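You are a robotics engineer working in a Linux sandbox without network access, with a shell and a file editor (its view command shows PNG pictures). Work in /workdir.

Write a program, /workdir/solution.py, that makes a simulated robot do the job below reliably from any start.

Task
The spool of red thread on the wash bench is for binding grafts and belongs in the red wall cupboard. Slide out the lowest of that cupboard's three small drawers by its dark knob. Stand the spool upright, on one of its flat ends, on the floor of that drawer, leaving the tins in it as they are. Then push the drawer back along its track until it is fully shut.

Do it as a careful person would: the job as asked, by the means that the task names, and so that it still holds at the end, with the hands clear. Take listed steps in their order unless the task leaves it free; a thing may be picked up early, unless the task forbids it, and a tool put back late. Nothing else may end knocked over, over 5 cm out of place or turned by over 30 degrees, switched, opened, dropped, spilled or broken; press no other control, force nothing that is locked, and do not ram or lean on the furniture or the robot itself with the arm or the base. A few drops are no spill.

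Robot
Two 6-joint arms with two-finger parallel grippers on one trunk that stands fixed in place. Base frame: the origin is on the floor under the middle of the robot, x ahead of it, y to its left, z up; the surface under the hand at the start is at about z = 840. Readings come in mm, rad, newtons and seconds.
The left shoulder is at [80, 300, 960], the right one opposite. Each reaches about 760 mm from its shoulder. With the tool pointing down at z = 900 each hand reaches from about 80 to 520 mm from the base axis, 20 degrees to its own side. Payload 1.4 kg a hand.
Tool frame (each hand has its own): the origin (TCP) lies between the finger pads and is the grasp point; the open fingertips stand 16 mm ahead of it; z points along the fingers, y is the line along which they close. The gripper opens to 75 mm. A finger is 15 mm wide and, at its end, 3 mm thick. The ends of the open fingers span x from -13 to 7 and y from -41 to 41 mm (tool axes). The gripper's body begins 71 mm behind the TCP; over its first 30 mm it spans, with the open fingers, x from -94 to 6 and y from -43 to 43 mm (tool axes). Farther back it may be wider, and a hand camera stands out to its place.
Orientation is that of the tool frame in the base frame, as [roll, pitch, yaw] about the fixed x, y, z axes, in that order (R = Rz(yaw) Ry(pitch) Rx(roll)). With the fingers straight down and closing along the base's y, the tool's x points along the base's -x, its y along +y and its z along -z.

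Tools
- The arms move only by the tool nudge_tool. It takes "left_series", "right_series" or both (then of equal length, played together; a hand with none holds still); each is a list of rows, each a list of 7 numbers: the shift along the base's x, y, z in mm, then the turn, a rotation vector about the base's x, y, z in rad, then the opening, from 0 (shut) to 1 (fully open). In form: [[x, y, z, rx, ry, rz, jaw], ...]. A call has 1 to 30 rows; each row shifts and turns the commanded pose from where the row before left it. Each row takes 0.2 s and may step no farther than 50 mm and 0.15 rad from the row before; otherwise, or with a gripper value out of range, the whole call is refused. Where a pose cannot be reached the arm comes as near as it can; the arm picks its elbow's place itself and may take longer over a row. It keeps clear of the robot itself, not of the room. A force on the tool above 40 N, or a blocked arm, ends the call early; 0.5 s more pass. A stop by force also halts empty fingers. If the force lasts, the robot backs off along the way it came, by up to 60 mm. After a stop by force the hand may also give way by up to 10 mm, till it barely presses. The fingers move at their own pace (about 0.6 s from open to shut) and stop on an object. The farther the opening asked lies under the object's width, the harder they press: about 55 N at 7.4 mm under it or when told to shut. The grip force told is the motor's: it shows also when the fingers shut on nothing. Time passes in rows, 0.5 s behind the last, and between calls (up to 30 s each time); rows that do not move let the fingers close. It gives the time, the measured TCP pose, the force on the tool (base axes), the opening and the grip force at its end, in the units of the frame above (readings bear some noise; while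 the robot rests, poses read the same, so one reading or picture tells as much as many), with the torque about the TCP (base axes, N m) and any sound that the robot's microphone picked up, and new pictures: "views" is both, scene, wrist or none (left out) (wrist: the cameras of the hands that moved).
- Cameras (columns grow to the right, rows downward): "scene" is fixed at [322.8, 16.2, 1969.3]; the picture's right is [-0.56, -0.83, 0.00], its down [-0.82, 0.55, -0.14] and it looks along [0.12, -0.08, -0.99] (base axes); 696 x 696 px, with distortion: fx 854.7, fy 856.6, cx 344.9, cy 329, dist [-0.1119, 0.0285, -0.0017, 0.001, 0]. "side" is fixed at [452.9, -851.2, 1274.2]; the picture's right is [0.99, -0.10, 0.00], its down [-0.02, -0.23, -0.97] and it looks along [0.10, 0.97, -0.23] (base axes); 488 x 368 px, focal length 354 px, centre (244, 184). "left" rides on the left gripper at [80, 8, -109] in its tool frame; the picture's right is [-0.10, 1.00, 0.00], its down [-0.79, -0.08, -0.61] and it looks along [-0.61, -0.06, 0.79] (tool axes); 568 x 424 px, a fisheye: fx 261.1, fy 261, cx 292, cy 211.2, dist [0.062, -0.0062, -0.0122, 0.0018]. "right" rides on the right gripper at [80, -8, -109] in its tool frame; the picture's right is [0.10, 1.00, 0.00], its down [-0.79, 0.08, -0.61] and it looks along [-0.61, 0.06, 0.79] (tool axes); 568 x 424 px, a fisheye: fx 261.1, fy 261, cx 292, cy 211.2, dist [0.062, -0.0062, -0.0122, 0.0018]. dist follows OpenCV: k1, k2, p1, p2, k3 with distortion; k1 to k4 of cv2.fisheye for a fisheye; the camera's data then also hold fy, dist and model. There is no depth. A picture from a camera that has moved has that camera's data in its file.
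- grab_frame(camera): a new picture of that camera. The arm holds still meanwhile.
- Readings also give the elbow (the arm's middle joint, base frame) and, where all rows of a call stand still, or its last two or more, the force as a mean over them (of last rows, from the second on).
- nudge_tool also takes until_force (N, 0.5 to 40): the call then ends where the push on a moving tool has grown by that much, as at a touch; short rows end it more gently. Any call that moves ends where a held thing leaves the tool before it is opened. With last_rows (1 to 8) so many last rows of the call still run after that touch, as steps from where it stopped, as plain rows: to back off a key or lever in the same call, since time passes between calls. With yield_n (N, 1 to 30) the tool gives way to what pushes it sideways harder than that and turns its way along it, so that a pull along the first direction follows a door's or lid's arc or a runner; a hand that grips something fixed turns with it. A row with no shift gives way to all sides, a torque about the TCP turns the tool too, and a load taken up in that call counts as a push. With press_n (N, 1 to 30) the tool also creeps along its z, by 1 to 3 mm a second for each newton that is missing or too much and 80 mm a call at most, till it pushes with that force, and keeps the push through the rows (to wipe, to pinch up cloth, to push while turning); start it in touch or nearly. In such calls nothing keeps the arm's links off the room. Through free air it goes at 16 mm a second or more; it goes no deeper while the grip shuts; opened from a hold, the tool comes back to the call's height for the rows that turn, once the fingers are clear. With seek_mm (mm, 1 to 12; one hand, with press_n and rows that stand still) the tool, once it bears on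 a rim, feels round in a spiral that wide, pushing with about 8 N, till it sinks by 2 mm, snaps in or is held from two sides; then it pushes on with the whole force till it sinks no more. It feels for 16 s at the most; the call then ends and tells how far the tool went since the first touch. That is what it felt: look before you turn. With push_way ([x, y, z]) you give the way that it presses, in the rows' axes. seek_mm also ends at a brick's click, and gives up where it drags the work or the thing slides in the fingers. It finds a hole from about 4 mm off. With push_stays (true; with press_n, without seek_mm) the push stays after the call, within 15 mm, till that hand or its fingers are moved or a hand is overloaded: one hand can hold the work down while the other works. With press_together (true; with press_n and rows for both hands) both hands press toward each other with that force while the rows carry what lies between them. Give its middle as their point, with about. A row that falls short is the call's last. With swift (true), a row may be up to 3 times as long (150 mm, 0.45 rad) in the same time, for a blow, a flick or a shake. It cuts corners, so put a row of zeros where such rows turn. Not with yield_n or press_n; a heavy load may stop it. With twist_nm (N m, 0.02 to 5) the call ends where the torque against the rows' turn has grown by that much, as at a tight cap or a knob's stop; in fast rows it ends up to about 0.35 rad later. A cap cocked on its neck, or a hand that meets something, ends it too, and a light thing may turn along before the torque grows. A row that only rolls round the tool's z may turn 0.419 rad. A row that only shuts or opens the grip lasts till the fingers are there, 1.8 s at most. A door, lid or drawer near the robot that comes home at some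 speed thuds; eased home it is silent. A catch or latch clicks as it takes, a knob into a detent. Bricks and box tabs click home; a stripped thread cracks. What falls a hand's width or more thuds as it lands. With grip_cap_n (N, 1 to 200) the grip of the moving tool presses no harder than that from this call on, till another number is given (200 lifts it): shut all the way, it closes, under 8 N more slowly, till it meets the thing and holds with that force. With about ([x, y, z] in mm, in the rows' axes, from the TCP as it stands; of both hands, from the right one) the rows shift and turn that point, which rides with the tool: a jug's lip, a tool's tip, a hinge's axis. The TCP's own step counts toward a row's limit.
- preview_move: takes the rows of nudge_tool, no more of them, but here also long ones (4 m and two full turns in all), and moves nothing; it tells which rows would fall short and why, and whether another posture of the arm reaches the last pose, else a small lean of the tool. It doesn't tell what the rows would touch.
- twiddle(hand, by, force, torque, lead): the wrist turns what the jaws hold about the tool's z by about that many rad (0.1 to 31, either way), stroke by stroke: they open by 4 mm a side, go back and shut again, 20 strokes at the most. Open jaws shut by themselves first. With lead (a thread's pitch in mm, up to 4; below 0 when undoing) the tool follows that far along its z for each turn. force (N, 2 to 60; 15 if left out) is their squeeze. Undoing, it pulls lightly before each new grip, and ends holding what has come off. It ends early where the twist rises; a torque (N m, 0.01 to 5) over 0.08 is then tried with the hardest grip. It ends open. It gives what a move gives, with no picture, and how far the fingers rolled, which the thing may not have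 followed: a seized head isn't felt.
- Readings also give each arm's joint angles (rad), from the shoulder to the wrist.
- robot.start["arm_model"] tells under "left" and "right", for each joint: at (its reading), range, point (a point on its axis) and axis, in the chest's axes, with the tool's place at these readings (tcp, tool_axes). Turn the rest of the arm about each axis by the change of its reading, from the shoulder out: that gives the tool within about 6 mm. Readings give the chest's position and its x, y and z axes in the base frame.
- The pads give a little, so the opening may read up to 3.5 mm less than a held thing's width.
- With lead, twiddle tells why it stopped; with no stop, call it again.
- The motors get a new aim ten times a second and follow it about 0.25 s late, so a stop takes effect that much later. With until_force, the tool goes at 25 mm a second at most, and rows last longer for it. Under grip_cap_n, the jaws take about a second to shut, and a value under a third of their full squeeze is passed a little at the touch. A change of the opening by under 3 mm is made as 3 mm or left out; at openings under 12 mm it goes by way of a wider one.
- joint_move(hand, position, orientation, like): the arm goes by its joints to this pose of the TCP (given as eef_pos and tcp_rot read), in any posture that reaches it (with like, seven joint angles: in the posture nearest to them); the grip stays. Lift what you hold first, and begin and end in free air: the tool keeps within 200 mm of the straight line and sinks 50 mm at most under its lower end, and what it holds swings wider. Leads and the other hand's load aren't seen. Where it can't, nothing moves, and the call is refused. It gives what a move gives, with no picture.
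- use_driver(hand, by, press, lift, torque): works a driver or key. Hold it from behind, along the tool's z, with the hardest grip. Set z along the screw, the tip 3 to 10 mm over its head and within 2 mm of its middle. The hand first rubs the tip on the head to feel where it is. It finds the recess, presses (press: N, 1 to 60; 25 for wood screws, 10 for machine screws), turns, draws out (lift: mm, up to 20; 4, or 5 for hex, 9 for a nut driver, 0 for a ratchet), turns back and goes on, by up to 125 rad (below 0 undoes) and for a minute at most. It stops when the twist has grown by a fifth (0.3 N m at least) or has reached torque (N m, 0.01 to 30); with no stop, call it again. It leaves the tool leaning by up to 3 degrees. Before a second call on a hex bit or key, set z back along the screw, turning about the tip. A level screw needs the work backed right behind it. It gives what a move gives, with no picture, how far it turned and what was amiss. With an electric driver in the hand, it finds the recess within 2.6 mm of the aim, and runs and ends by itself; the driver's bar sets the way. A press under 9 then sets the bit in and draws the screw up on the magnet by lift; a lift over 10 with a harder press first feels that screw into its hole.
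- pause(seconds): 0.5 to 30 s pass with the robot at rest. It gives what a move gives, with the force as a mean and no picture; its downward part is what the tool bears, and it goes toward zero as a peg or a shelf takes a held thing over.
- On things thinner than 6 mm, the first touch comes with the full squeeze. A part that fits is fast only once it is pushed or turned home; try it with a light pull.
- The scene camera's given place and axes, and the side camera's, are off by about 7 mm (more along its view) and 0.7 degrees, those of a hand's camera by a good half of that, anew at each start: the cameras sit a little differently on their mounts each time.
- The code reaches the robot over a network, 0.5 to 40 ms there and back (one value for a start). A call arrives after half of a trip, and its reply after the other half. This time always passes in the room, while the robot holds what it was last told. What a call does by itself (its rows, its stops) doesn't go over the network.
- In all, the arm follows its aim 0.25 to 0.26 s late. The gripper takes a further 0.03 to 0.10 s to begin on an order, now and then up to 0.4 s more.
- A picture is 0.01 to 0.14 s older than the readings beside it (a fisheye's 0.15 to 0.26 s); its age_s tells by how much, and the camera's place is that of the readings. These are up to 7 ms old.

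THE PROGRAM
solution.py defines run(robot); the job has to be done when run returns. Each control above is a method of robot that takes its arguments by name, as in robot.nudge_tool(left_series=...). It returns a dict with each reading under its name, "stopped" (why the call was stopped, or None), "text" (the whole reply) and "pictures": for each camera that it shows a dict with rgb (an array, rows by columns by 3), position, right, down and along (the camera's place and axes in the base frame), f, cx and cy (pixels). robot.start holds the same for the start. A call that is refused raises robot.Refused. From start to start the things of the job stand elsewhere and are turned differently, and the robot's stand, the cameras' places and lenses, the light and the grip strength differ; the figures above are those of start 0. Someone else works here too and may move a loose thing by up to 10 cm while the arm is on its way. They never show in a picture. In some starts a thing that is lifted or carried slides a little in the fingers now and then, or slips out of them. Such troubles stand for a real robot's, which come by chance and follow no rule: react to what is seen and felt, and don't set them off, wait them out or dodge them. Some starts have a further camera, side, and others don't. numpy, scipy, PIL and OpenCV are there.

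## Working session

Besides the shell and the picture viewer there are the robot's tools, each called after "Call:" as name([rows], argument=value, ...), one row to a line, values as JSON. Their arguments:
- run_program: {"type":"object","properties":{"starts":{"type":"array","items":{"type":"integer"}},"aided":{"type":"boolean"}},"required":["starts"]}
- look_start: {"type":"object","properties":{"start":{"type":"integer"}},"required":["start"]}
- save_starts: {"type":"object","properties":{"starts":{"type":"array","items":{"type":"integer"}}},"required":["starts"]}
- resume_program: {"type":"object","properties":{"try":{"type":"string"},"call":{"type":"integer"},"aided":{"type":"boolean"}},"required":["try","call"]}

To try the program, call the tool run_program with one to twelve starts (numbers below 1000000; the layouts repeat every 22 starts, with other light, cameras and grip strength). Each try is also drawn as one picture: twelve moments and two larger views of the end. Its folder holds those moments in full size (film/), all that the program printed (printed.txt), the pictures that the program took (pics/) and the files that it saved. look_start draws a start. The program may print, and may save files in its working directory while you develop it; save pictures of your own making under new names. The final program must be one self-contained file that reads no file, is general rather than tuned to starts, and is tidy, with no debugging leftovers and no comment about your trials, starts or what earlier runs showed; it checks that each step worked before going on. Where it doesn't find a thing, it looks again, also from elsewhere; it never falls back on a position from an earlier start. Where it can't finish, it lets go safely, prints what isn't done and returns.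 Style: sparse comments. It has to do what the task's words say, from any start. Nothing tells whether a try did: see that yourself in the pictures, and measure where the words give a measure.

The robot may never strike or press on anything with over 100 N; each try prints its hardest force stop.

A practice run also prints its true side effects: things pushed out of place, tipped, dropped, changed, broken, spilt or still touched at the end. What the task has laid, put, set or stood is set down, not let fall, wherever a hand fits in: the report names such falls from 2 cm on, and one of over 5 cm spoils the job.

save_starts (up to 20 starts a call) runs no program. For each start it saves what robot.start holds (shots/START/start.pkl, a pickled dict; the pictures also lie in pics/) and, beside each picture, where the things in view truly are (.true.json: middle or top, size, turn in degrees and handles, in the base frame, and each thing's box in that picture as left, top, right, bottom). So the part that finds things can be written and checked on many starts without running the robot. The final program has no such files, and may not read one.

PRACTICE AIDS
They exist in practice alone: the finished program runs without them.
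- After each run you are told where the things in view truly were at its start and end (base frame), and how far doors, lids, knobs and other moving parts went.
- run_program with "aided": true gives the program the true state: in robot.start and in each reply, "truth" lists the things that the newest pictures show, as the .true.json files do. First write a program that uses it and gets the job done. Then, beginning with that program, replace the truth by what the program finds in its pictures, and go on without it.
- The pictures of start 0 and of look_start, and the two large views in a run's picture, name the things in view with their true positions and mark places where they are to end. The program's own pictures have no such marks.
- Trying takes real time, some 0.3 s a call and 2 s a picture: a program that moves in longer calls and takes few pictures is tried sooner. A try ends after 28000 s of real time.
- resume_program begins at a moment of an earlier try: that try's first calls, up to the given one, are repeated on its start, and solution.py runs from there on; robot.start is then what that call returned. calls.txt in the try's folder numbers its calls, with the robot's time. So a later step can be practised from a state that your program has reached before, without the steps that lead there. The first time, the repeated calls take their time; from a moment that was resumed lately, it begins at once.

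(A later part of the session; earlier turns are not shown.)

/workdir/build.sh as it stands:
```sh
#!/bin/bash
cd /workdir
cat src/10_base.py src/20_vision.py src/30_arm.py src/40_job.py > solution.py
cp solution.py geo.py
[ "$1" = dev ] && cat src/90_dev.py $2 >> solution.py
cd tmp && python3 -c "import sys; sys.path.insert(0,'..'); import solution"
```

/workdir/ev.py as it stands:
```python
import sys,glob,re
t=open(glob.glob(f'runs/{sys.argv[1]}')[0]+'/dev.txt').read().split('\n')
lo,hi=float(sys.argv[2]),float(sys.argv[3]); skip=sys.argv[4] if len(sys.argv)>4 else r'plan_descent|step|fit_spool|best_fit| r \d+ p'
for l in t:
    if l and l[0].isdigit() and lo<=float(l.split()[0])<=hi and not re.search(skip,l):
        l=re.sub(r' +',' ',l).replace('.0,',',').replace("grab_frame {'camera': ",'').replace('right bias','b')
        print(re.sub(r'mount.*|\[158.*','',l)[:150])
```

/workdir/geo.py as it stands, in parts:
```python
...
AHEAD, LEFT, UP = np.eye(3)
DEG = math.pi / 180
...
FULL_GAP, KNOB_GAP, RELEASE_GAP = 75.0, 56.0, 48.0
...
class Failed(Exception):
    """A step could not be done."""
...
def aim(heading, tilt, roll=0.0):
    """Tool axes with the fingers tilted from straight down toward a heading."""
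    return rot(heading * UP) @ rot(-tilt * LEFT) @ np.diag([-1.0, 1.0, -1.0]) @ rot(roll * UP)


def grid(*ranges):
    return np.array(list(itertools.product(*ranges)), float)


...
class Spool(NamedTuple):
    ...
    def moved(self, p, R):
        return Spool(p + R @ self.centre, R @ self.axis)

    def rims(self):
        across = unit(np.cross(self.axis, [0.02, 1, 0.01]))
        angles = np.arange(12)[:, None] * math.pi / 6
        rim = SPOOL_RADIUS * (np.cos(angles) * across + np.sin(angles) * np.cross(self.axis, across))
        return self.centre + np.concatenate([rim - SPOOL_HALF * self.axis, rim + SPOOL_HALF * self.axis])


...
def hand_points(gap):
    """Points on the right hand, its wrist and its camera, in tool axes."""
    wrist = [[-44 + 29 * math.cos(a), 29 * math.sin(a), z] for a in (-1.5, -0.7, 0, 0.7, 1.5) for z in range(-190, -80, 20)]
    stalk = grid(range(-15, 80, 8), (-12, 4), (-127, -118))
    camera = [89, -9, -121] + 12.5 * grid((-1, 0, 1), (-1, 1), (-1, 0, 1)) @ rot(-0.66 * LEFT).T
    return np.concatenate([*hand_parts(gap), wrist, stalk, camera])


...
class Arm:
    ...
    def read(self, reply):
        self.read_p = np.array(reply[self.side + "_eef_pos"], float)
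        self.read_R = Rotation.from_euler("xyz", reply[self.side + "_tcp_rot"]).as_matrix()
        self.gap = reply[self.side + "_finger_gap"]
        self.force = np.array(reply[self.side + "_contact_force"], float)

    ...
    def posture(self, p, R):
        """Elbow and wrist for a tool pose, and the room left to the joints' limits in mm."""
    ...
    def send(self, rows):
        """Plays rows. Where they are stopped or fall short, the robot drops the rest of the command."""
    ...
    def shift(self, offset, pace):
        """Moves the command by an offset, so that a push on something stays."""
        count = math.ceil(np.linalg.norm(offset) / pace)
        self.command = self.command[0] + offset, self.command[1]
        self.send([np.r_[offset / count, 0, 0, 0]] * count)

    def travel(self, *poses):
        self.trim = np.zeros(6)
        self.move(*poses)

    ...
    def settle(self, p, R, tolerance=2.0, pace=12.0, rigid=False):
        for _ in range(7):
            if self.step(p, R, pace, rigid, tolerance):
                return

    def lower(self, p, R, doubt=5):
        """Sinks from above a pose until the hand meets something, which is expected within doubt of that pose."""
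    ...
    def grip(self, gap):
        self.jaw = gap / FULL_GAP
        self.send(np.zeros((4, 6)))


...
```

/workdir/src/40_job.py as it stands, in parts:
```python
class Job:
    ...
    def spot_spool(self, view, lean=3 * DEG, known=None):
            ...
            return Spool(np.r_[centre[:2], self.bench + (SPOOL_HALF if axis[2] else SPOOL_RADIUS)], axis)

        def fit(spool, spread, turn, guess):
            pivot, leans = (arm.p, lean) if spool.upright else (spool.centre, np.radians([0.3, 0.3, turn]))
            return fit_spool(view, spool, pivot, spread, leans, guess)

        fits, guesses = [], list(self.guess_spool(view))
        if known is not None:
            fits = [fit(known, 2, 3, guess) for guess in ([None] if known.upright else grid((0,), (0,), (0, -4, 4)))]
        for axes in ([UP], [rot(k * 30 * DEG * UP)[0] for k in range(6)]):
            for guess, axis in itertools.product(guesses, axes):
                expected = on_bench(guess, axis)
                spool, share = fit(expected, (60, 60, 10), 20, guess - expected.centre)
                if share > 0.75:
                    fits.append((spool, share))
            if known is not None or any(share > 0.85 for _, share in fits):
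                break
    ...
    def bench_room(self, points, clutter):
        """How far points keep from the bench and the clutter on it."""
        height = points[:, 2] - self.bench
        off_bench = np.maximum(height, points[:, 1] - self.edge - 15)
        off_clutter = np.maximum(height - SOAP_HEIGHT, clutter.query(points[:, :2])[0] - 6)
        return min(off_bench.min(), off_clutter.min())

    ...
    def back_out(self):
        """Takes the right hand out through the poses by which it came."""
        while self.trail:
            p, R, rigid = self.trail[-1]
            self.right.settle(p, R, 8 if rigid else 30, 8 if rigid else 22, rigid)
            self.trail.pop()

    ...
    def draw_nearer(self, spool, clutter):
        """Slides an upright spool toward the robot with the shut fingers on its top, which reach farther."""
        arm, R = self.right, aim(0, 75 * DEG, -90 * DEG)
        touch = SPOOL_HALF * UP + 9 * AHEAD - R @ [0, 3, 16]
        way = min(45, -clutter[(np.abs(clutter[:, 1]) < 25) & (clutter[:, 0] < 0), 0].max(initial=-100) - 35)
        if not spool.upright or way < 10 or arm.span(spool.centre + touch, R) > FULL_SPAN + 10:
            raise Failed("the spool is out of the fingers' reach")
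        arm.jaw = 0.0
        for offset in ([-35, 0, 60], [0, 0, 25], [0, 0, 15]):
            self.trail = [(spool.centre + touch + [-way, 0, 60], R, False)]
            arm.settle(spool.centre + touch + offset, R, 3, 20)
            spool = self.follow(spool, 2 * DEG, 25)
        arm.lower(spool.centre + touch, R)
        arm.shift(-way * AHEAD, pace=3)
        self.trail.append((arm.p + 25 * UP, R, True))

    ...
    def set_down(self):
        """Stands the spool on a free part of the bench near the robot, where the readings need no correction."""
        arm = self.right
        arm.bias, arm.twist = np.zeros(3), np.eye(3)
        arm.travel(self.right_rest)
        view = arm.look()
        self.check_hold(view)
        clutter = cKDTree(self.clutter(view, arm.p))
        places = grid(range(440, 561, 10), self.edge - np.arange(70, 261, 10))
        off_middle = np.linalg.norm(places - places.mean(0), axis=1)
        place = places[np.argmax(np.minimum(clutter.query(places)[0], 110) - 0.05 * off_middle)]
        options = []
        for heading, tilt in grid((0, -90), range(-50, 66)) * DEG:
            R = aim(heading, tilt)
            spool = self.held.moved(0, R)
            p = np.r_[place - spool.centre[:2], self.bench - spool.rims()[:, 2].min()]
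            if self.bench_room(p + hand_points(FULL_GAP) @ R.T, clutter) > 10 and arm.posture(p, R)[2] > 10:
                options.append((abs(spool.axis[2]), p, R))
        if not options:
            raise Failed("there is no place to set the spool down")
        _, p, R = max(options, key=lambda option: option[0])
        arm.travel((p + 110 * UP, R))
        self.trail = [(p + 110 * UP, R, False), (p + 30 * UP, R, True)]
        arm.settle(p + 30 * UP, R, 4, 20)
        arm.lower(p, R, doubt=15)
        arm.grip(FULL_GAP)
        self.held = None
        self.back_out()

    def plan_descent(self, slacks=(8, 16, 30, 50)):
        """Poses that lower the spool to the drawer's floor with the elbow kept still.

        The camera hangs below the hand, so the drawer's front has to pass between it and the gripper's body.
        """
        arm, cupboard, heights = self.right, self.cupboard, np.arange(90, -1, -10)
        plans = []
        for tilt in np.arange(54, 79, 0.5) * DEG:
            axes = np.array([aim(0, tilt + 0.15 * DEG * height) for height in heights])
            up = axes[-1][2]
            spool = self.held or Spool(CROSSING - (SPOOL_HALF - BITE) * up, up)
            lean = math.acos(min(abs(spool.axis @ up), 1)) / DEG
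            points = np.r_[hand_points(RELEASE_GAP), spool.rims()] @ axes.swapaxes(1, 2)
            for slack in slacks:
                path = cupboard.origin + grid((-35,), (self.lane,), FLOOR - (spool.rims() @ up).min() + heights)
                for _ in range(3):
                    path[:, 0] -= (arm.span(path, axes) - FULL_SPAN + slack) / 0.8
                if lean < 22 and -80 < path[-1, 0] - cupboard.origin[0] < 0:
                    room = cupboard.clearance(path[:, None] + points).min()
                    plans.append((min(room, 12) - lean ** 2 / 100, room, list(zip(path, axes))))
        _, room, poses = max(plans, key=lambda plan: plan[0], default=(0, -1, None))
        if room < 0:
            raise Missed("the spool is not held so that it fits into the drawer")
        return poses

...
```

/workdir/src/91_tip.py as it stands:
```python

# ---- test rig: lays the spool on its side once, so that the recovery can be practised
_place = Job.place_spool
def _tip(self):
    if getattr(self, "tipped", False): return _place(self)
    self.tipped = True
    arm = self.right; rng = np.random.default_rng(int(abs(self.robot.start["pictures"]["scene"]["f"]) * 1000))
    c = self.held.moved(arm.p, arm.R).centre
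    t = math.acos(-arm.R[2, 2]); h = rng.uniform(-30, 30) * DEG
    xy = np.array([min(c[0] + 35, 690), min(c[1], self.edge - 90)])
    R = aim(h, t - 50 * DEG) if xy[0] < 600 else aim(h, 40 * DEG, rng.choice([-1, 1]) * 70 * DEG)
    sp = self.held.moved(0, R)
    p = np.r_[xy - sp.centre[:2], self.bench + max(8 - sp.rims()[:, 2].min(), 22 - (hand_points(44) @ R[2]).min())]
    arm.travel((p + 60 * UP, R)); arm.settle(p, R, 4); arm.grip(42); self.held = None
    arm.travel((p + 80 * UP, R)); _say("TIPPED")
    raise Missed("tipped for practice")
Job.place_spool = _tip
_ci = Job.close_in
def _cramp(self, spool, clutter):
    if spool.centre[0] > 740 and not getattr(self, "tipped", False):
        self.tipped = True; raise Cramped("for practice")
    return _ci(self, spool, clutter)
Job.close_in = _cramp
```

```bash
cd /workdir && python3 - <<'E'
p='src/40_job.py'; s=open(p).read()
s=s.replace('''        arm.shift(-way * AHEAD, pace=3)
''','''        arm.shift(-9 * UP, pace=3)
        arm.shift(-way * AHEAD, pace=3)
''')
s=s.replace('''places = grid(range(440, 561, 10), self.edge - np.arange(70, 261, 10))''','''places = grid(range(470, 521, 10), self.edge - np.arange(70, 261, 10))''')
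old=s[s.index("        for heading, tilt in grid((0, -90), range(-50, 66)) * DEG:"):s.index("    def plan_descent")]
new='''        for heading, tilt in grid((0, -115), range(-50, 66)) * DEG:
            R = aim(heading, tilt)
            spool = self.held.moved(0, R)
            p = np.r_[place - spool.centre[:2], self.bench - spool.rims()[:, 2].min()]
            slack = min(arm.posture(p + height * UP, R)[2] for height in (0, 70))
            if slack > 10 and self.bench_room(p + hand_points(FULL_GAP) @ R.T, clutter) > 10:
                options.append((abs(spool.axis[2]), p, R))
        if not options:
            raise Failed("there is no place to set the spool down")
        _, p, R = max(options, key=lambda option: option[0])
        arm.travel((p + 90 * UP, R))
        self.trail = [(p + 70 * UP, R, False), (p + 25 * UP, R, True)]
        for pose in self.trail:
            arm.settle(*pose[:2], 4, 20)
        arm.lower(p, R, doubt=8)
        arm.grip(FULL_GAP)
        self.held = None
        self.back_out()

'''
s=s.replace(old,new)
s=s.replace('''            fits = [fit(known, 2, 3, guess) for guess in ([None] if known.upright else grid((0,), (0,), (0, -4, 4)))]''','''            fits = [fit(known, 2, 3, None if known.upright else np.zeros(3))]''')
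open(p,'w').write(s)
E
./build.sh dev src/91_tip.py
```

```text
(no output)
```

Call:
run_program(starts=[0,4,13], aided=true)

```text
start 0: the program ran to its end; ended at 264 s after 184 calls; force stops 0; side effects: thread spool tipped; picture: runs/023_start0/film.png
truly, at the start (base frame, mm): grafting drawer middle [692.0, -30.0, 1158.0], slid to 0.0 (shut 0.0, open 158.0); thread spool middle [549.0, -297.0, 862.0], turned 16.0 degrees; soap tablet middle [393.0, -300.0, 849.0], turned -66.0 degrees; soap tablet middle [393.0, -355.0, 849.0], turned -54.0 degrees; soap tablet middle [323.0, -300.0, 849.0], turned -90.0 degrees; soap tablet middle [323.0, -355.0, 849.0], turned -78.0 degrees; well pump switch middle [476.0, 325.0, 752.0], turned to -30.0 degrees (shut -30.0, open 30.0); priming cock middle [515.0, 432.0, 830.0], turned to -0.0 degrees (shut 0.0, open 90.0); peg drawer middle [523.0, -456.0, 702.0], slid to 0.0 (shut 0.0, open 360.0); dish cloth middle [440.0, -616.0, 841.0], its own corners [[308.0, -544.0, 841.0], [309.0, -548.0, 843.0], [569.0, -548.0, 843.0], [570.0, -547.0, 841.0]], 53% lying open; pot of basil middle [710.0, -521.0, 965.0], turned -90.0 degrees; suction valve middle [335.0, 600.0, 580.0], turned to 90.0 degrees (shut 0.0, open 90.0)
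truly, at the end (base frame, mm): grafting drawer middle [692.0, -30.0, 1158.0], slid to 0.0 (shut 0.0, open 158.0); thread spool middle [707.0, -126.0, 1161.0], turned 123.0 degrees; soap tablet middle [393.0, -355.0, 849.0], turned -54.0 degrees; soap tablet middle [393.0, -300.0, 849.0], turned -66.0 degrees; soap tablet middle [323.0, -355.0, 849.0], turned -78.0 degrees; soap tablet middle [323.0, -300.0, 849.0], turned -90.0 degrees; dish cloth middle [440.0, -616.0, 841.0], its own corners [[308.0, -544.0, 841.0], [309.0, -548.0, 843.0], [569.0, -548.0, 843.0], [570.0, -547.0, 841.0]], 53% lying open; priming cock middle [515.0, 432.0, 830.0], turned to -0.0 degrees (shut 0.0, open 90.0); peg drawer middle [523.0, -456.0, 702.0], slid to 0.0 (shut 0.0, open 360.0); well pump switch middle [476.0, 325.0, 752.0], turned to -30.0 degrees (shut -30.0, open 30.0); pot of basil middle [710.0, -521.0, 965.0], turned -90.0 degrees; plant tag drawer middle [692.0, -30.0, 1247.0], slid to 0.0 (shut 0.0, open 158.0); button drawer middle [736.0, -333.0, 1276.0], slid to 0.0 (shut 0.0, open 115.0); elastic drawer middle [736.0, -448.0, 1276.0], slid to 0.0 (shut 0.0, open 115.0); raffia drawer middle [692.0, -30.0, 1335.0], slid to 0.0 (shut 0.0, open 158.0)
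truly, parts that move: grafting drawer slides from 0 (shut) to 158 (open) mm: 0 at the start, 0 to 158.4 on the way, 0 at the end; well pump switch turns from -30 (shut) to 30 (open) degrees: -30 at the start, -30 to -30 on the way, -30 at the end; priming cock turns from 0 (shut) to 90 (open) degrees: -0 at the start, -0 to -0 on the way, -0 at the end; peg drawer slides from 0 (shut) to 360 (open) mm: 0 at the start, 0 to 0 on the way, 0 at the end; suction valve turns from 0 (shut) to 90 (open) degrees: 90 at the start, 90 to 90 on the way, 90 at the end; plant tag drawer slides from 0 (shut) to 158 (open) mm: 0 at the start, 0 to 0 on the way, 0 at the end; button drawer slides from 0 (shut) to 115 (open) mm: 0 at the start, 0 to 0 on the way, 0 at the end; elastic drawer slides from 0 (shut) to 115 (open) mm: 0 at the start, 0 to 0 on the way, 0 at the end
Done: the spool stands in the drawer, and that is shut.

start 4: the program ran to its end; ended at 277 s after 186 calls; force stops 0; side effects: thread spool tipped; picture: runs/023_start4/film.png
truly, at the start (base frame, mm): grafting drawer middle [692.0, 20.0, 1158.0], slid to 0.0 (shut 0.0, open 158.0); thread spool middle [679.0, -305.0, 862.0], turned -140.0 degrees; soap tablet middle [420.0, -305.0, 849.0], turned -78.0 degrees; soap tablet middle [420.0, -250.0, 849.0], turned -90.0 degrees; soap tablet middle [490.0, -305.0, 849.0], turned -54.0 degrees; soap tablet middle [490.0, -250.0, 849.0], turned -66.0 degrees; well pump switch middle [476.0, 375.0, 752.0], turned to -30.0 degrees (shut -30.0, open 30.0); priming cock middle [515.0, 482.0, 830.0], turned to -0.0 degrees (shut 0.0, open 90.0); peg drawer middle [523.0, -406.0, 702.0], slid to 0.0 (shut 0.0, open 360.0); dish cloth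 middle [440.0, -566.0, 841.0], its own corners [[308.0, -494.0, 841.0], [309.0, -498.0, 843.0], [569.0, -498.0, 843.0], [570.0, -497.0, 841.0]], 53% lying open; pot of basil middle [710.0, -471.0, 965.0], turned -90.0 degrees
truly, at the end (base frame, mm): grafting drawer middle [692.0, 20.0, 1158.0], slid to -0.0 (shut 0.0, open 158.0); thread spool middle [707.0, -83.0, 1161.0], turned -94.0 degrees; soap tablet middle [420.0, -305.0, 849.0], turned -78.0 degrees; soap tablet middle [420.0, -250.0, 849.0], turned -90.0 degrees; soap tablet middle [490.0, -305.0, 849.0], turned -54.0 degrees; soap tablet middle [490.0, -250.0, 849.0], turned -66.0 degrees; dish cloth middle [440.0, -566.0, 841.0], its own corners [[308.0, -494.0, 841.0], [309.0, -498.0, 843.0], [569.0, -498.0, 843.0], [570.0, -497.0, 841.0]], 53% lying open; pot of basil middle [710.0, -471.0, 965.0], turned -90.0 degrees; plant tag drawer middle [692.0, 20.0, 1247.0], slid to 0.0 (shut 0.0, open 158.0); well pump switch middle [476.0, 375.0, 752.0], turned to -30.0 degrees (shut -30.0, open 30.0); priming cock middle [515.0, 482.0, 830.0], turned to -0.0 degrees (shut 0.0, open 90.0); button drawer middle [736.0, -283.0, 1276.0], slid to 0.0 (shut 0.0, open 115.0); elastic drawer middle [736.0, -398.0, 1276.0], slid to 0.0 (shut 0.0, open 115.0); raffia drawer middle [692.0, 20.0, 1335.0], slid to 0.0 (shut 0.0, open 158.0); thimble drawer middle [736.0, -513.0, 1276.0], slid to 0.0 (shut 0.0, open 115.0)
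truly, parts that move: grafting drawer slides from 0 (shut) to 158 (open) mm: 0 at the start, 0 to 158.4 on the way, -0 at the end; well pump switch turns from -30 (shut) to 30 (open) degrees: -30 at the start, -30 to -30 on the way, -30 at the end; priming cock turns from 0 (shut) to 90 (open) degrees: -0 at the start, -0 to -0 on the way, -0 at the end; peg drawer slides from 0 (shut) to 360 (open) mm: 0 at the start, 0 to 0 on the way, 0 at the end; plant tag drawer slides from 0 (shut) to 158 (open) mm: 0 at the start, 0 to 0 on the way, 0 at the end; raffia drawer slides from 0 (shut) to 158 (open) mm: 0 at the start, 0 to 0 on the way, 0 at the end; button drawer slides from 0 (shut) to 115 (open) mm: 0 at the start, 0 to 0 on the way, 0 at the end; elastic drawer slides from 0 (shut) to 115 (open) mm: 0 at the start, 0 to 0 on the way, 0 at the end
Done: the spool stands in the drawer, and that is shut.

start 13: the program ran to its end; ended at 201 s after 127 calls; force stops 0; side effects: none; picture: runs/023_start13/film.png
truly, at the start (base frame, mm): grafting drawer middle [692.0, -30.0, 1158.0], slid to 0.0 (shut 0.0, open 158.0); thread spool middle [779.0, -279.0, 862.0], turned -111.0 degrees; soap tablet middle [545.0, -300.0, 849.0], turned -90.0 degrees; soap tablet middle [545.0, -355.0, 849.0], turned -78.0 degrees; well pump switch middle [476.0, 325.0, 752.0], turned to -30.0 degrees (shut -30.0, open 30.0); priming cock middle [515.0, 432.0, 830.0], turned to -0.0 degrees (shut 0.0, open 90.0); soap tablet middle [615.0, -300.0, 849.0], turned -66.0 degrees; soap tablet middle [615.0, -355.0, 849.0], turned -54.0 degrees; peg drawer middle [523.0, -456.0, 702.0], slid to 0.0 (shut 0.0, open 360.0); dish cloth middle [440.0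, -616.0, 841.0], its own corners [[308.0, -544.0, 841.0], [309.0, -548.0, 843.0], [569.0, -548.0, 843.0], [570.0, -547.0, 841.0]], 53% lying open; pot of basil middle [710.0, -521.0, 965.0], turned -90.0 degrees; hand pump lever middle [170.0, 636.0, 993.0], turned to -0.0 degrees (shut 0.0, open 35.0); suction valve middle [335.0, 600.0, 580.0], turned to 90.0 degrees (shut 0.0, open 90.0)
truly, at the end (base frame, mm): grafting drawer middle [692.0, -30.0, 1158.0], slid to 0.0 (shut 0.0, open 158.0); thread spool middle [724.0, -125.0, 1161.0], turned -122.0 degrees; soap tablet middle [545.0, -355.0, 849.0], turned -78.0 degrees; soap tablet middle [545.0, -300.0, 849.0], turned -90.0 degrees; soap tablet middle [615.0, -355.0, 849.0], turned -54.0 degrees; soap tablet middle [615.0, -300.0, 849.0], turned -66.0 degrees; dish cloth middle [440.0, -616.0, 841.0], its own corners [[308.0, -544.0, 841.0], [309.0, -548.0, 843.0], [569.0, -548.0, 843.0], [570.0, -547.0, 841.0]], 53% lying open; priming cock middle [515.0, 432.0, 830.0], turned to -0.0 degrees (shut 0.0, open 90.0); well pump switch middle [476.0, 325.0, 752.0], turned to -30.0 degrees (shut -30.0, open 30.0); peg drawer middle [523.0, -456.0, 702.0], slid to 0.0 (shut 0.0, open 360.0); pot of basil middle [710.0, -521.0, 965.0], turned -90.0 degrees; plant tag drawer middle [692.0, -30.0, 1247.0], slid to 0.0 (shut 0.0, open 158.0); button drawer middle [736.0, -333.0, 1276.0], slid to 0.0 (shut 0.0, open 115.0); elastic drawer middle [736.0, -448.0, 1276.0], slid to 0.0 (shut 0.0, open 115.0)
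truly, parts that move: grafting drawer slides from 0 (shut) to 158 (open) mm: 0 at the start, 0 to 158.4 on the way, 0 at the end; well pump switch turns from -30 (shut) to 30 (open) degrees: -30 at the start, -30 to -30 on the way, -30 at the end; priming cock turns from 0 (shut) to 90 (open) degrees: -0 at the start, -0 to -0 on the way, -0 at the end; peg drawer slides from 0 (shut) to 360 (open) mm: 0 at the start, 0 to 0 on the way, 0 at the end; hand pump lever turns from 0 (shut) to 35 (open) degrees: -0 at the start, -0 to -0 on the way, -0 at the end; suction valve turns from 0 (shut) to 90 (open) degrees: 90 at the start, 90 to 90 on the way, 90 at the end; plant tag drawer slides from 0 (shut) to 158 (open) mm: 0 at the start, 0 to 0 on the way, 0 at the end; button drawer slides from 0 (shut) to 115 (open) mm: 0 at the start, 0 to 0 on the way, 0 at the end
Done: the spool stands in the drawer, and that is shut.
```

```bash
cd /workdir && for s in 0 4; do grep "grab_frame" runs/023_start$s/dev.txt | grep -o "\[(\[.*)\]" | uniq | tr '\n' ' ' | cut -c1-900; echo; done; python3 ev.py 023_start13 80 112 'plan_descent|best_fit|fit_spool|step' | cut -c1-125 | head -24
```

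```text
[([549.0, -297.0, 862.0], 0)] [([515.0, -325.0, 919.0], 1)] [([566.0, -310.0, 855.0], 90)] [([530.0, -334.0, 913.0], 90)] [([410.0, -329.0, 1016.0], 100)] [([515.0, -417.0, 862.0], 180)] [([477.0, -416.0, 917.0], 179)] [([461.0, -124.0, 1285.0], 153)] [([501.0, -122.0, 1272.0], 154)] [([529.0, -122.0, 1253.0], 167)] [([549.0, -126.0, 1161.0], 180)] [([707.0, -126.0, 1161.0], 180)] 

[([679.0, -305.0, 862.0], 0)] [([645.0, -309.0, 918.0], 0)] [([710.0, -304.0, 855.0], 90)] [([671.0, -311.0, 909.0], 90)] [([413.0, -325.0, 1022.0], 100)] [([501.0, -405.0, 862.0], 180)] [([465.0, -402.0, 912.0], 179)] [([455.0, -75.0, 1286.0], 153)] [([500.0, -71.0, 1273.0], 154)] [([536.0, -72.0, 1251.0], 164)] [([548.0, -83.0, 1161.0], 180)] [([707.0, -83.0, 1161.0], 180)] 

80 #43 r 11 p [578.2, -316.8, 969.0] F [-6.4, 0.2, -1.8] gap 75.1 []
80 #44 'right'} [([692, -269, 862.0], 0)] 
80 spot_spool -> ([ 688.6 -267.9 862.1], [0. 0. 1.]) b [-0. -0. -0.8] twist [-0.2 3. -0. ] 
82 #45 r 3 p [544.3, -315.2, 961.2] F [5.6, -0.6, 2.2] gap 75.1 []
82 #46 'right'} [([692, -269, 862.0], 0)] 
82 spot_spool -> ([ 692.4 -266.7 862.1], [0. 0. 1.]) b [-0. -0. 0.1] twist [-0.1 2.6 -0. ] 
82 plan_grip -> (R(h26 t52 r0), [[ 1. 0.5 17. ] [ -5.4 -2.7 47. ] [-30.6 -44.9 72. ]]) 
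84 #47 r 8 p [659.1, -310, 936.6] F [-10, 1.7, -1.6] gap 75.1 []
84 #48 'right'} [([692, -269, 862.0], 0)] 
84 spot_spool -> ([ 693.1 -271.6 862.1], [0. 0. 1.]) b [-0. -0. -4.7] twist [0.5 2.5 0. ] 
84 plan_grip -> (R(h18 t52 r0), [[ 1.1 0.4 17. ] [ -6. -2. 47. ] [-32.7 -40.6 72. ]]) 
87 #49 r 8 p [686.7, -275.7, 920.8] F [-5.4, -1.3, 0.0] gap 75.1 []
88 #50 r 2 p [686.5, -274.4, 916.0] F [-4, -0.3, 0.8] gap 75.1 []
88 #51 'right'} [([692, -269, 862.0], 0)] 
88 spot_spool -> ([ 692.2 -268.5 862.1], [0. 0. 1.]) b [-0. -0. -3.6] twist [ 0.1 2.3 -0. ] 
89 #52 r 2 p [686.2, -272.2, 914.6] F [-5, -0.9, 0.2] gap 75.1 []
89 #53 'right'} [([692, -269, 862.0], 0)] 
89 spot_spool -> ([ 692.6 -268.3 862.1], [0. 0. 1.]) b [-0. -0. -5.1] twist [0.2 2.2 0. ] 
91 #54 r 4 p [690.7, -270.4, 900.7] F [-0.1, 0.2, 1.8] gap 75.1 []
92 #55 r 2 p [691.2, -267.9, 894.9] F [-2.1, -1.1, 1.2] gap 75.1 []
92 #56 'right'} [([692, -269, 862.0], 0)] 
92 spot_spool -> ([ 692.7 -268.5 862.1], [0. 0. 1.]) b [-0. -0. -4.6] twist [0.3 2.2 0. ] 
93 #57 r 3 p [691.9, -267.7, 881.6] F [-3.1, -0.1, 1.0] gap 75.1 []
93 #58 'right'} [([692, -269, 862.0], 0)] 
```

```bash
cd /workdir && python3 ev.py 023_start13 50 80 'plan_descent|best_fit|fit_spool|step' | cut -c1-125 | tail -24
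```

```text
51 register -> True left bias [-7.9 -1.9 15.9] twist [-4. -2.3 0.3] 
54 #28 l 14 p [400.4, 201.1, 1077.7] F [2.7, -1.3, 1.0] gap 56.2 []
54 #29 'scene'} [([779, -279, 862.0], 0)] 
54 survey -> None -92.5
55 #30 r 2 p [399.3, -329, 1029.0] F [1, 0.1, 1.5] gap 75.1 []
56 #31 r 2 p [399.2, -329, 1029.0] F [1.2, 0.3, 0.7] gap 75.1 []
56 #32 'right'} [([779, -279, 862.0], 0)] 
60 #33 r 12 p [589.5, -316.3, 968.7] F [-7.4, 0.4, -2.3] gap 75.1 []
60 #34 'right'} [([779, -279, 862.0], 0)] 
60 spot_spool -> ([ 777.5 -275. 862.1], [0. 0. 1.]) b [-0. -0. -0.7] twist [0.2 2.6 0. ] 
60 RAISED Cramped for practice
66 #35 r 30 p [718.7, -280.3, 962.0] F [-4.5, -1.5, 2.0] gap 0.0 []
68 #36 r 9 p [733.8, -273.4, 955.0] F [-9.8, -1.9, 2.0] gap 0.0 []
69 #37 r 2 p [735.8, -274.4, 951.3] F [-5.6, -0.1, 1.4] gap 0.0 []
69 #38 'right'} [([692, -269, 862.0], 0)] 
69 spot_spool -> None b [-0. -0. -0.7] twist [0.2 2.6 0. ] 
69 RAISED Missed the spool did not stay in its place
70 #39 r 2 p [729.7, -274.4, 938.8] F [4.6, 0.6, -2.2] gap 0.0 []
76 #40 r 27 p [401.4, -329.8, 1028.7] F [2.1, 1.2, -0.1] gap 0.0 []
78 #41 r 2 p [401.2, -329.2, 1029.3] F [2.5, -0.6, 0.9] gap 75.1 []
78 #42 'right'} [([692, -269, 862.0], 0)] 
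80 #43 r 11 p [578.2, -316.8, 969.0] F [-6.4, 0.2, -1.8] gap 75.1 []
80 #44 'right'} [([692, -269, 862.0], 0)] 
80 spot_spool -> ([ 688.6 -267.9 862.1], [0. 0. 1.]) b [-0. -0. -0.8] twist [-0.2 3. -0. ] 
```

Call:
run_program(starts=[19,35], aided=true)

```text
start 19: the program ran to its end; ended at 216 s after 139 calls; force stops 0; side effects: none; picture: runs/024_start19/film.png
truly, at the start (base frame, mm): grafting drawer middle [742.0, 20.0, 1158.0], slid to 0.0 (shut 0.0, open 158.0); thread spool middle [760.0, -250.0, 862.0], turned -118.0 degrees; well pump switch middle [526.0, 375.0, 752.0], turned to -30.0 degrees (shut -30.0, open 30.0); soap tablet middle [606.0, -305.0, 849.0], turned -78.0 degrees; soap tablet middle [606.0, -250.0, 849.0], turned -90.0 degrees; priming cock middle [565.0, 482.0, 830.0], turned to -0.0 degrees (shut 0.0, open 90.0); peg drawer middle [573.0, -406.0, 702.0], slid to 0.0 (shut 0.0, open 360.0); soap tablet middle [676.0, -305.0, 849.0], turned -54.0 degrees; soap tablet middle [676.0, -250.0, 849.0], turned -66.0 degrees; dish cloth middle [490.0, -566.0, 841.0], its own corners [[358.0, -494.0, 841.0], [359.0, -498.0, 843.0], [619.0, -498.0, 843.0], [620.0, -497.0, 841.0]], 53% lying open; pot of basil middle [760.0, -471.0, 965.0], turned -90.0 degrees; hand pump lever middle [220.0, 686.0, 993.0], turned to -0.0 degrees (shut 0.0, open 35.0)
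truly, at the end (base frame, mm): grafting drawer middle [742.0, 20.0, 1158.0], slid to -0.0 (shut 0.0, open 158.0); thread spool middle [780.0, -82.0, 1161.0], turned -109.0 degrees; soap tablet middle [606.0, -305.0, 849.0], turned -78.0 degrees; soap tablet middle [606.0, -250.0, 849.0], turned -90.0 degrees; dish cloth middle [490.0, -566.0, 841.0], its own corners [[358.0, -494.0, 841.0], [359.0, -498.0, 843.0], [619.0, -498.0, 843.0], [620.0, -497.0, 841.0]], 53% lying open; soap tablet middle [676.0, -305.0, 849.0], turned -54.0 degrees; soap tablet middle [676.0, -250.0, 849.0], turned -66.0 degrees; peg drawer middle [573.0, -406.0, 702.0], slid to 0.0 (shut 0.0, open 360.0); well pump switch middle [526.0, 375.0, 752.0], turned to -30.0 degrees (shut -30.0, open 30.0); plant tag drawer middle [742.0, 20.0, 1247.0], slid to 0.0 (shut 0.0, open 158.0); pot of basil middle [760.0, -471.0, 965.0], turned -90.0 degrees; priming cock middle [565.0, 482.0, 830.0], turned to -0.0 degrees (shut 0.0, open 90.0)
truly, parts that move: grafting drawer slides from 0 (shut) to 158 (open) mm: 0 at the start, 0 to 158.4 on the way, -0 at the end; well pump switch turns from -30 (shut) to 30 (open) degrees: -30 at the start, -30 to -30 on the way, -30 at the end; priming cock turns from 0 (shut) to 90 (open) degrees: -0 at the start, -0 to -0 on the way, -0 at the end; peg drawer slides from 0 (shut) to 360 (open) mm: 0 at the start, 0 to 0 on the way, 0 at the end; hand pump lever turns from 0 (shut) to 35 (open) degrees: -0 at the start, -0 to -0 on the way, -0 at the end; plant tag drawer slides from 0 (shut) to 158 (open) mm: 0 at the start, 0 to 0 on the way, 0 at the end; raffia drawer slides from 0 (shut) to 158 (open) mm: 0 at the start, 0 to 0 on the way, 0 at the end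; button drawer slides from 0 (shut) to 115 (open) mm: 0 at the start, 0 to 0 on the way, 0 at the end
Done: the spool stands in the drawer, and that is shut.

start 35: the program ran to its end; ended at 216 s after 134 calls; force stops 0; side effects: none; picture: runs/024_start35/film.png
truly, at the start (base frame, mm): grafting drawer middle [692.0, -30.0, 1158.0], slid to 0.0 (shut 0.0, open 158.0); thread spool middle [779.0, -279.0, 862.0], turned -111.0 degrees; soap tablet middle [545.0, -300.0, 849.0], turned -90.0 degrees; soap tablet middle [545.0, -355.0, 849.0], turned -78.0 degrees; well pump switch middle [476.0, 325.0, 752.0], turned to -30.0 degrees (shut -30.0, open 30.0); priming cock middle [515.0, 432.0, 830.0], turned to -0.0 degrees (shut 0.0, open 90.0); soap tablet middle [615.0, -300.0, 849.0], turned -66.0 degrees; soap tablet middle [615.0, -355.0, 849.0], turned -54.0 degrees; peg drawer middle [523.0, -456.0, 702.0], slid to 0.0 (shut 0.0, open 360.0); dish cloth middle [440.0, -616.0, 841.0], its own corners [[308.0, -544.0, 841.0], [309.0, -548.0, 843.0], [569.0, -548.0, 843.0], [570.0, -547.0, 841.0]], 53% lying open; pot of basil middle [710.0, -521.0, 965.0], turned -90.0 degrees; hand pump lever middle [170.0, 636.0, 993.0], turned to -0.0 degrees (shut 0.0, open 35.0); suction valve middle [335.0, 600.0, 580.0], turned to 90.0 degrees (shut 0.0, open 90.0)
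truly, at the end (base frame, mm): grafting drawer middle [692.0, -30.0, 1158.0], slid to -0.0 (shut 0.0, open 158.0); thread spool middle [721.0, -124.0, 1161.0], turned -104.0 degrees; soap tablet middle [545.0, -355.0, 849.0], turned -78.0 degrees; soap tablet middle [545.0, -300.0, 849.0], turned -90.0 degrees; soap tablet middle [615.0, -355.0, 849.0], turned -54.0 degrees; soap tablet middle [615.0, -300.0, 849.0], turned -66.0 degrees; dish cloth middle [440.0, -616.0, 841.0], its own corners [[308.0, -544.0, 841.0], [309.0, -548.0, 843.0], [569.0, -548.0, 843.0], [570.0, -547.0, 841.0]], 53% lying open; well pump switch middle [476.0, 325.0, 752.0], turned to -30.0 degrees (shut -30.0, open 30.0); priming cock middle [515.0, 432.0, 830.0], turned to -0.0 degrees (shut 0.0, open 90.0); peg drawer middle [523.0, -456.0, 702.0], slid to 0.0 (shut 0.0, open 360.0); pot of basil middle [710.0, -521.0, 965.0], turned -90.0 degrees; plant tag drawer middle [692.0, -30.0, 1247.0], slid to 0.0 (shut 0.0, open 158.0); button drawer middle [736.0, -333.0, 1276.0], slid to 0.0 (shut 0.0, open 115.0); elastic drawer middle [736.0, -448.0, 1276.0], slid to 0.0 (shut 0.0, open 115.0); raffia drawer middle [692.0, -30.0, 1335.0], slid to 0.0 (shut 0.0, open 158.0)
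truly, parts that move: grafting drawer slides from 0 (shut) to 158 (open) mm: 0 at the start, 0 to 158.4 on the way, -0 at the end; well pump switch turns from -30 (shut) to 30 (open) degrees: -30 at the start, -30 to -30 on the way, -30 at the end; priming cock turns from 0 (shut) to 90 (open) degrees: -0 at the start, -0 to -0 on the way, -0 at the end; peg drawer slides from 0 (shut) to 360 (open) mm: 0 at the start, 0 to 0 on the way, 0 at the end; hand pump lever turns from 0 (shut) to 35 (open) degrees: -0 at the start, -0 to -0 on the way, -0 at the end; suction valve turns from 0 (shut) to 90 (open) degrees: 90 at the start, 90 to 90 on the way, 90 at the end; plant tag drawer slides from 0 (shut) to 158 (open) mm: 0 at the start, 0 to 0 on the way, 0 at the end; button drawer slides from 0 (shut) to 115 (open) mm: 0 at the start, 0 to 0 on the way, 0 at the end
Done: the spool stands in the drawer, and that is shut.
```

```bash
cd /workdir && for s in 19 35; do python3 ev.py 024_start$s 55 125 'plan_descent|best_fit|fit_spool|step|spot_spool' | grep -n -B5 -A7 "draw_nearer" | cut -c1-115; grep "grab_frame" runs/024_start$s/dev.txt | grep -o "\[(\[.*)\]" | uniq | tr '\n' ' ' | cut -c1-200; echo; done
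```

```text
[([760.0, -250.0, 862.0], 0)] [([728.0, -271.0, 921.0], 1)] [([546.0, -65.0, 1294.0], 33)] [([560.0, -72.0, 1271.0], 29)] [([596.0, -78.0, 1255.0], 26)] [([622.0, -82.0, 1161.0], 0)] [([780.0, -82.0, 

20-80 #49 r 3 p [771.3, -282.6, 898.6] F [-3.2, 0, 1.6] gap 0.0 []
21-81 #50 r 3 p [771.6, -282.8, 898.4] F [-5.6, -1.4, 2.6] gap 0.0 []
22-81 lower -> None miss [ 2.3 0. -2. ] [ 0. -0.8 -0.1]
23-82 #51 r 3 p [773.1, -283, 897.8] F [-6.9, 0.7, 3.6] gap 0.0 []
24-86 #52 r 15 p [732, -284.9, 896.4] F [5.7, 0.2, -0.9] gap 0.0 []
25:86 draw_nearer -> None 
26-88 #53 r 9 p [726, -287.5, 903.9] F [3.6, 0.9, -3.2] gap 0.0 []
27-89 #54 r 4 p [726.2, -286.3, 911.6] F [1.9, 0.4, -2.3] gap 0.0 []
28-90 #55 r 3 p [726.5, -284.7, 918.9] F [-2.9, -0.3, -0.8] gap 0.0 []
29-92 #56 r 4 p [723.8, -283.6, 956.3] F [-5, -1.3, -1.2] gap 0.0 []
30-98 #57 r 27 p [402.8, -329.4, 1036.7] F [1.8, -0.1, -1.0] gap 0.0 []
31-99 #58 r 2 p [402, -329.1, 1038.2] F [0.4, 0.8, 0.6] gap 74.7 []
32-99 #59 'right'} [([787, -269, 862.0], 0)] 
[([779.0, -279.0, 862.0], 0)] [([787.0, -269.0, 862.0], 0)] [([750.0, -288.0, 912.0], 1)] [([486.0, -122.0, 1284.0], 22)] [([507.0, -123.0, 1272.0], 21)] [([546.0, -122.0, 1257.0], 12)] [([563.0, -124
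```

```bash
cd /workdir && grep -n "" runs/024_start35/calls.txt | sed -n '1,2p;49,54p' | cut -c1-150; cat > solution.py <<'E'
import numpy as np
def run(robot):
    def go(d, n, tag):
        r = robot.nudge_tool(right_series=[[*(np.array(d, float) / n).tolist(), 0, 0, 0, 0]] * n)
        t = [(t["centre"], t.get("tilt")) for t in robot.grab_frame(camera="right")["truth"] if t["name"] == "thread spool"]
        print(tag, r["right_eef_pos"], r["right_contact_force"], t)
    go([0, 0, -9], 3, "press")
    for i in range(8):
        go([-6, 0, 0], 2, "pull")
    go([0, 0, 25], 5, "up")
E
```

```text
1:1 6.5 s nudge_tool
2:2 10.2 s nudge_tool
49:49 79.7 s nudge_tool
50:50 80.8 s nudge_tool
51:51 82.0 s nudge_tool
52:52 85.5 s nudge_tool
53:53 87.8 s nudge_tool
54:54 89.1 s nudge_tool
```

Call:
resume_program(try="024_start35", call=50, aided=true)

```text
start 35: the program ran to its end; ended at 91 s after 20 calls; force stops 0; side effects: none; picture: runs/025_start35/film.png
truly, at the start (base frame, mm): grafting drawer middle [692.0, -30.0, 1158.0], slid to 0.0 (shut 0.0, open 158.0); thread spool middle [779.0, -279.0, 862.0], turned -111.0 degrees; soap tablet middle [545.0, -300.0, 849.0], turned -90.0 degrees; soap tablet middle [545.0, -355.0, 849.0], turned -78.0 degrees; well pump switch middle [476.0, 325.0, 752.0], turned to -30.0 degrees (shut -30.0, open 30.0); priming cock middle [515.0, 432.0, 830.0], turned to -0.0 degrees (shut 0.0, open 90.0); soap tablet middle [615.0, -300.0, 849.0], turned -66.0 degrees; soap tablet middle [615.0, -355.0, 849.0], turned -54.0 degrees; peg drawer middle [523.0, -456.0, 702.0], slid to 0.0 (shut 0.0, open 360.0); dish cloth middle [440.0, -616.0, 841.0], its own corners [[308.0, -544.0, 841.0],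 [309.0, -548.0, 843.0], [569.0, -548.0, 843.0], [570.0, -547.0, 841.0]], 53% lying open; pot of basil middle [710.0, -521.0, 965.0], turned -90.0 degrees; hand pump lever middle [170.0, 636.0, 993.0], turned to -0.0 degrees (shut 0.0, open 35.0); suction valve middle [335.0, 600.0, 580.0], turned to 90.0 degrees (shut 0.0, open 90.0)
truly, at the end (base frame, mm): grafting drawer middle [533.0, -30.0, 1158.0], slid to 158.4 (shut 0.0, open 158.0); thread spool middle [782.0, -277.0, 862.0], turned -112.0 degrees; grafting drawer top [572.0, -30.0, 1139.0], turned -90.0 degrees; soap tablet middle [615.0, -300.0, 849.0], turned -66.0 degrees; soap tablet middle [615.0, -355.0, 849.0], turned -54.0 degrees; grafting wax tin middle [523.0, 88.0, 1150.0], turned -96.0 degrees; soap tablet middle [545.0, -300.0, 849.0], turned -90.0 degrees; soap tablet middle [545.0, -355.0, 849.0], turned -78.0 degrees; pot of basil middle [710.0, -521.0, 965.0], turned -90.0 degrees; grafting wax tin middle [524.0, -29.0, 1150.0], turned -96.0 degrees; well pump plug middle [838.0, -20.0, 950.0], turned -90.0 degrees; peg drawer middle [523.0, -456.0, 702.0], slid to 0.0 (shut 0.0, open 360.0); priming cock middle [515.0, 432.0, 830.0], turned to -0.0 degrees (shut 0.0, open 90.0); well pump switch middle [476.0, 325.0, 752.0], turned to -30.0 degrees (shut -30.0, open 30.0); well pump cord middle [762.0, 42.0, 695.0]; button drawer middle [736.0, -333.0, 1276.0], slid to 0.0 (shut 0.0, open 115.0)
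truly, parts that move: grafting drawer slides from 0 (shut) to 158 (open) mm: 0 at the start, 0 to 158.4 on the way, 158.4 at the end; well pump switch turns from -30 (shut) to 30 (open) degrees: -30 at the start, -30 to -30 on the way, -30 at the end; priming cock turns from 0 (shut) to 90 (open) degrees: -0 at the start, -0 to -0 on the way, -0 at the end; peg drawer slides from 0 (shut) to 360 (open) mm: 0 at the start, 0 to 0 on the way, 0 at the end; hand pump lever turns from 0 (shut) to 35 (open) degrees: -0 at the start, -0 to -0 on the way, -0 at the end; suction valve turns from 0 (shut) to 90 (open) degrees: 90 at the start, 90 to 90 on the way, 90 at the end; plant tag drawer slides from 0 (shut) to 158 (open) mm: 0 at the start, 0 to 0 on the way, 0 at the end; button drawer slides from 0 (shut) to 115 (open) mm: 0 at the start, 0 to 0 on the way, 0 at the end
press [772.9, -282.9, 897.9] [-6.5, 0.4, 2.8] [([780.0, -279.0, 863.0], 2)]
pull [771.0, -283.2, 897.8] [7.0, 1.5, 0.5] [([779.0, -279.0, 862.0], 1)]
pull [765.5, -283.4, 898.1] [10.6, 1.5, -2.1] [([779.0, -279.0, 862.0], 0)]
pull [758.9, -284.3, 898.2] [11.4, 1.1, -2.0] [([779.0, -279.0, 862.0], 0)]
pull [753.6, -283.5, 898.0] [7.9, 0.2, -0.9] [([777.0, -279.0, 863.0], 4)]
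pull [747.2, -284.1, 897.8] [5.5, 0.1, -0.2] [([776.0, -279.0, 863.0], 6)]
pull [741.3, -283.9, 897.7] [6.0, 0.6, -0.2] [([773.0, -280.0, 865.0], 14)]
pull [735.3, -284.8, 896.8] [5.5, -0.1, -1.0] [([769.0, -280.0, 866.0], 22)]
pull [727.7, -285.8, 894.7] [4.8, 0.2, -0.7] [([764.0, -282.0, 867.0], 33)]
up [723.2, -286.4, 893.3] [4.2, 0.3, -3.1] [([782.0, -277.0, 862.0], 0)]
```

```bash
cd /workdir && cat > solution.py <<'E'
import numpy as np
def run(robot):
    def go(d, n, tag):
        r = robot.nudge_tool(right_series=[[*(np.array(d, float) / n).tolist(), 0, 0, 0, 0]] * n)
        t = [(t["centre"], t.get("tilt")) for t in robot.grab_frame(camera="right")["truth"] if t["name"] == "thread spool"]
        print(tag, r["right_eef_pos"], r["right_contact_force"], t)
    go([0, 0, 22], 4, "up")
    go([22, 0, 0], 4, "out")
    go([-12, 0, -14], 4, "in")
    go([-4, 0, -14], 4, "down")
    go([-3, 0, -14], 4, "press")
    for i in range(6):
        go([-6, 0, 0], 2, "pull")
    go([0, 0, 45], 8, "up")
E
```

```text
(no output)
```

Call:
resume_program(try="024_start35", call=50, aided=true)

```text
start 35: the program ran to its end; ended at 95 s after 24 calls; force stops 0; side effects: thread spool tipped; picture: runs/026_start35/film.png
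truly, at the start (base frame, mm): grafting drawer middle [692.0, -30.0, 1158.0], slid to 0.0 (shut 0.0, open 158.0); thread spool middle [779.0, -279.0, 862.0], turned -111.0 degrees; soap tablet middle [545.0, -300.0, 849.0], turned -90.0 degrees; soap tablet middle [545.0, -355.0, 849.0], turned -78.0 degrees; well pump switch middle [476.0, 325.0, 752.0], turned to -30.0 degrees (shut -30.0, open 30.0); priming cock middle [515.0, 432.0, 830.0], turned to -0.0 degrees (shut 0.0, open 90.0); soap tablet middle [615.0, -300.0, 849.0], turned -66.0 degrees; soap tablet middle [615.0, -355.0, 849.0], turned -54.0 degrees; peg drawer middle [523.0, -456.0, 702.0], slid to 0.0 (shut 0.0, open 360.0); dish cloth middle [440.0, -616.0, 841.0], its own corners [[308.0, -544.0, 841.0], [309.0, -548.0, 843.0], [569.0, -548.0, 843.0], [570.0, -547.0, 841.0]], 53% lying open; pot of basil middle [710.0, -521.0, 965.0], turned -90.0 degrees; hand pump lever middle [170.0, 636.0, 993.0], turned to -0.0 degrees (shut 0.0, open 35.0); suction valve middle [335.0, 600.0, 580.0], turned to 90.0 degrees (shut 0.0, open 90.0)
truly, at the end (base frame, mm): grafting drawer middle [533.0, -30.0, 1158.0], slid to 158.4 (shut 0.0, open 158.0); thread spool middle [739.0, -287.0, 855.0], turned -74.0 degrees; grafting drawer top [572.0, -30.0, 1139.0], turned -90.0 degrees; soap tablet middle [615.0, -300.0, 849.0], turned -66.0 degrees; soap tablet middle [615.0, -355.0, 849.0], turned -54.0 degrees; grafting wax tin middle [523.0, 88.0, 1150.0], turned -96.0 degrees; soap tablet middle [545.0, -300.0, 849.0], turned -90.0 degrees; soap tablet middle [545.0, -355.0, 849.0], turned -78.0 degrees; pot of basil middle [710.0, -521.0, 965.0], turned -90.0 degrees; grafting wax tin middle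 [524.0, -29.0, 1150.0], turned -96.0 degrees; well pump plug middle [838.0, -20.0, 950.0], turned -90.0 degrees; peg drawer middle [523.0, -456.0, 702.0], slid to 0.0 (shut 0.0, open 360.0); well pump switch middle [476.0, 325.0, 752.0], turned to -30.0 degrees (shut -30.0, open 30.0); button drawer middle [736.0, -333.0, 1276.0], slid to 0.0 (shut 0.0, open 115.0); well pump cord middle [762.0, 42.0, 695.0]; plant tag drawer middle [692.0, -30.0, 1247.0], slid to 0.0 (shut 0.0, open 158.0)
truly, parts that move: grafting drawer slides from 0 (shut) to 158 (open) mm: 0 at the start, 0 to 158.4 on the way, 158.4 at the end; well pump switch turns from -30 (shut) to 30 (open) degrees: -30 at the start, -30 to -30 on the way, -30 at the end; priming cock turns from 0 (shut) to 90 (open) degrees: -0 at the start, -0 to -0 on the way, -0 at the end; peg drawer slides from 0 (shut) to 360 (open) mm: 0 at the start, 0 to 0 on the way, 0 at the end; hand pump lever turns from 0 (shut) to 35 (open) degrees: -0 at the start, -0 to -0 on the way, -0 at the end; suction valve turns from 0 (shut) to 90 (open) degrees: 90 at the start, 90 to 90 on the way, 90 at the end; button drawer slides from 0 (shut) to 115 (open) mm: 0 at the start, 0 to 0 on the way, 0 at the end; plant tag drawer slides from 0 (shut) to 158 (open) mm: 0 at the start, 0 to 0 on the way, 0 at the end
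up [770.9, -282.6, 900.1] [1.3, 1.2, -2.6] [([779.0, -279.0, 862.0], 0)]
out [790.7, -282.7, 910.8] [-9.3, -0.1, 1.9] [([779.0, -279.0, 862.0], 0)]
in [783.2, -283.3, 900.3] [8.7, 0.9, -1.6] [([777.0, -279.0, 863.0], 2)]
down [781.2, -282.6, 899.5] [4.8, 0.3, 1.6] [([776.0, -279.0, 863.0], 3)]
press [779.8, -282.7, 899.4] [4.4, -0.3, 2.4] [([775.0, -279.0, 863.0], 5)]
pull [775.1, -283.2, 900.1] [7.9, 0.7, 0.3] [([772.0, -279.0, 864.0], 7)]
pull [770.2, -283.3, 902.0] [7.8, -0.6, 0.4] [([769.0, -280.0, 865.0], 12)]
pull [764.3, -283.7, 903.7] [7.4, 0.1, 0.7] [([766.0, -280.0, 866.0], 18)]
pull [758.5, -283.8, 904.9] [8.1, 0.4, 0.8] [([763.0, -280.0, 866.0], 25)]
pull [753.5, -284.1, 905.5] [5.2, 0.5, 1.0] [([761.0, -281.0, 867.0], 30)]
pull [746.8, -285.8, 905.5] [5.4, 0.0, 1.7] [([757.0, -282.0, 867.0], 37)]
up [738.1, -287.2, 902.9] [9.8, 1.4, -3.8] [([739.0, -287.0, 855.0], 90)]
```

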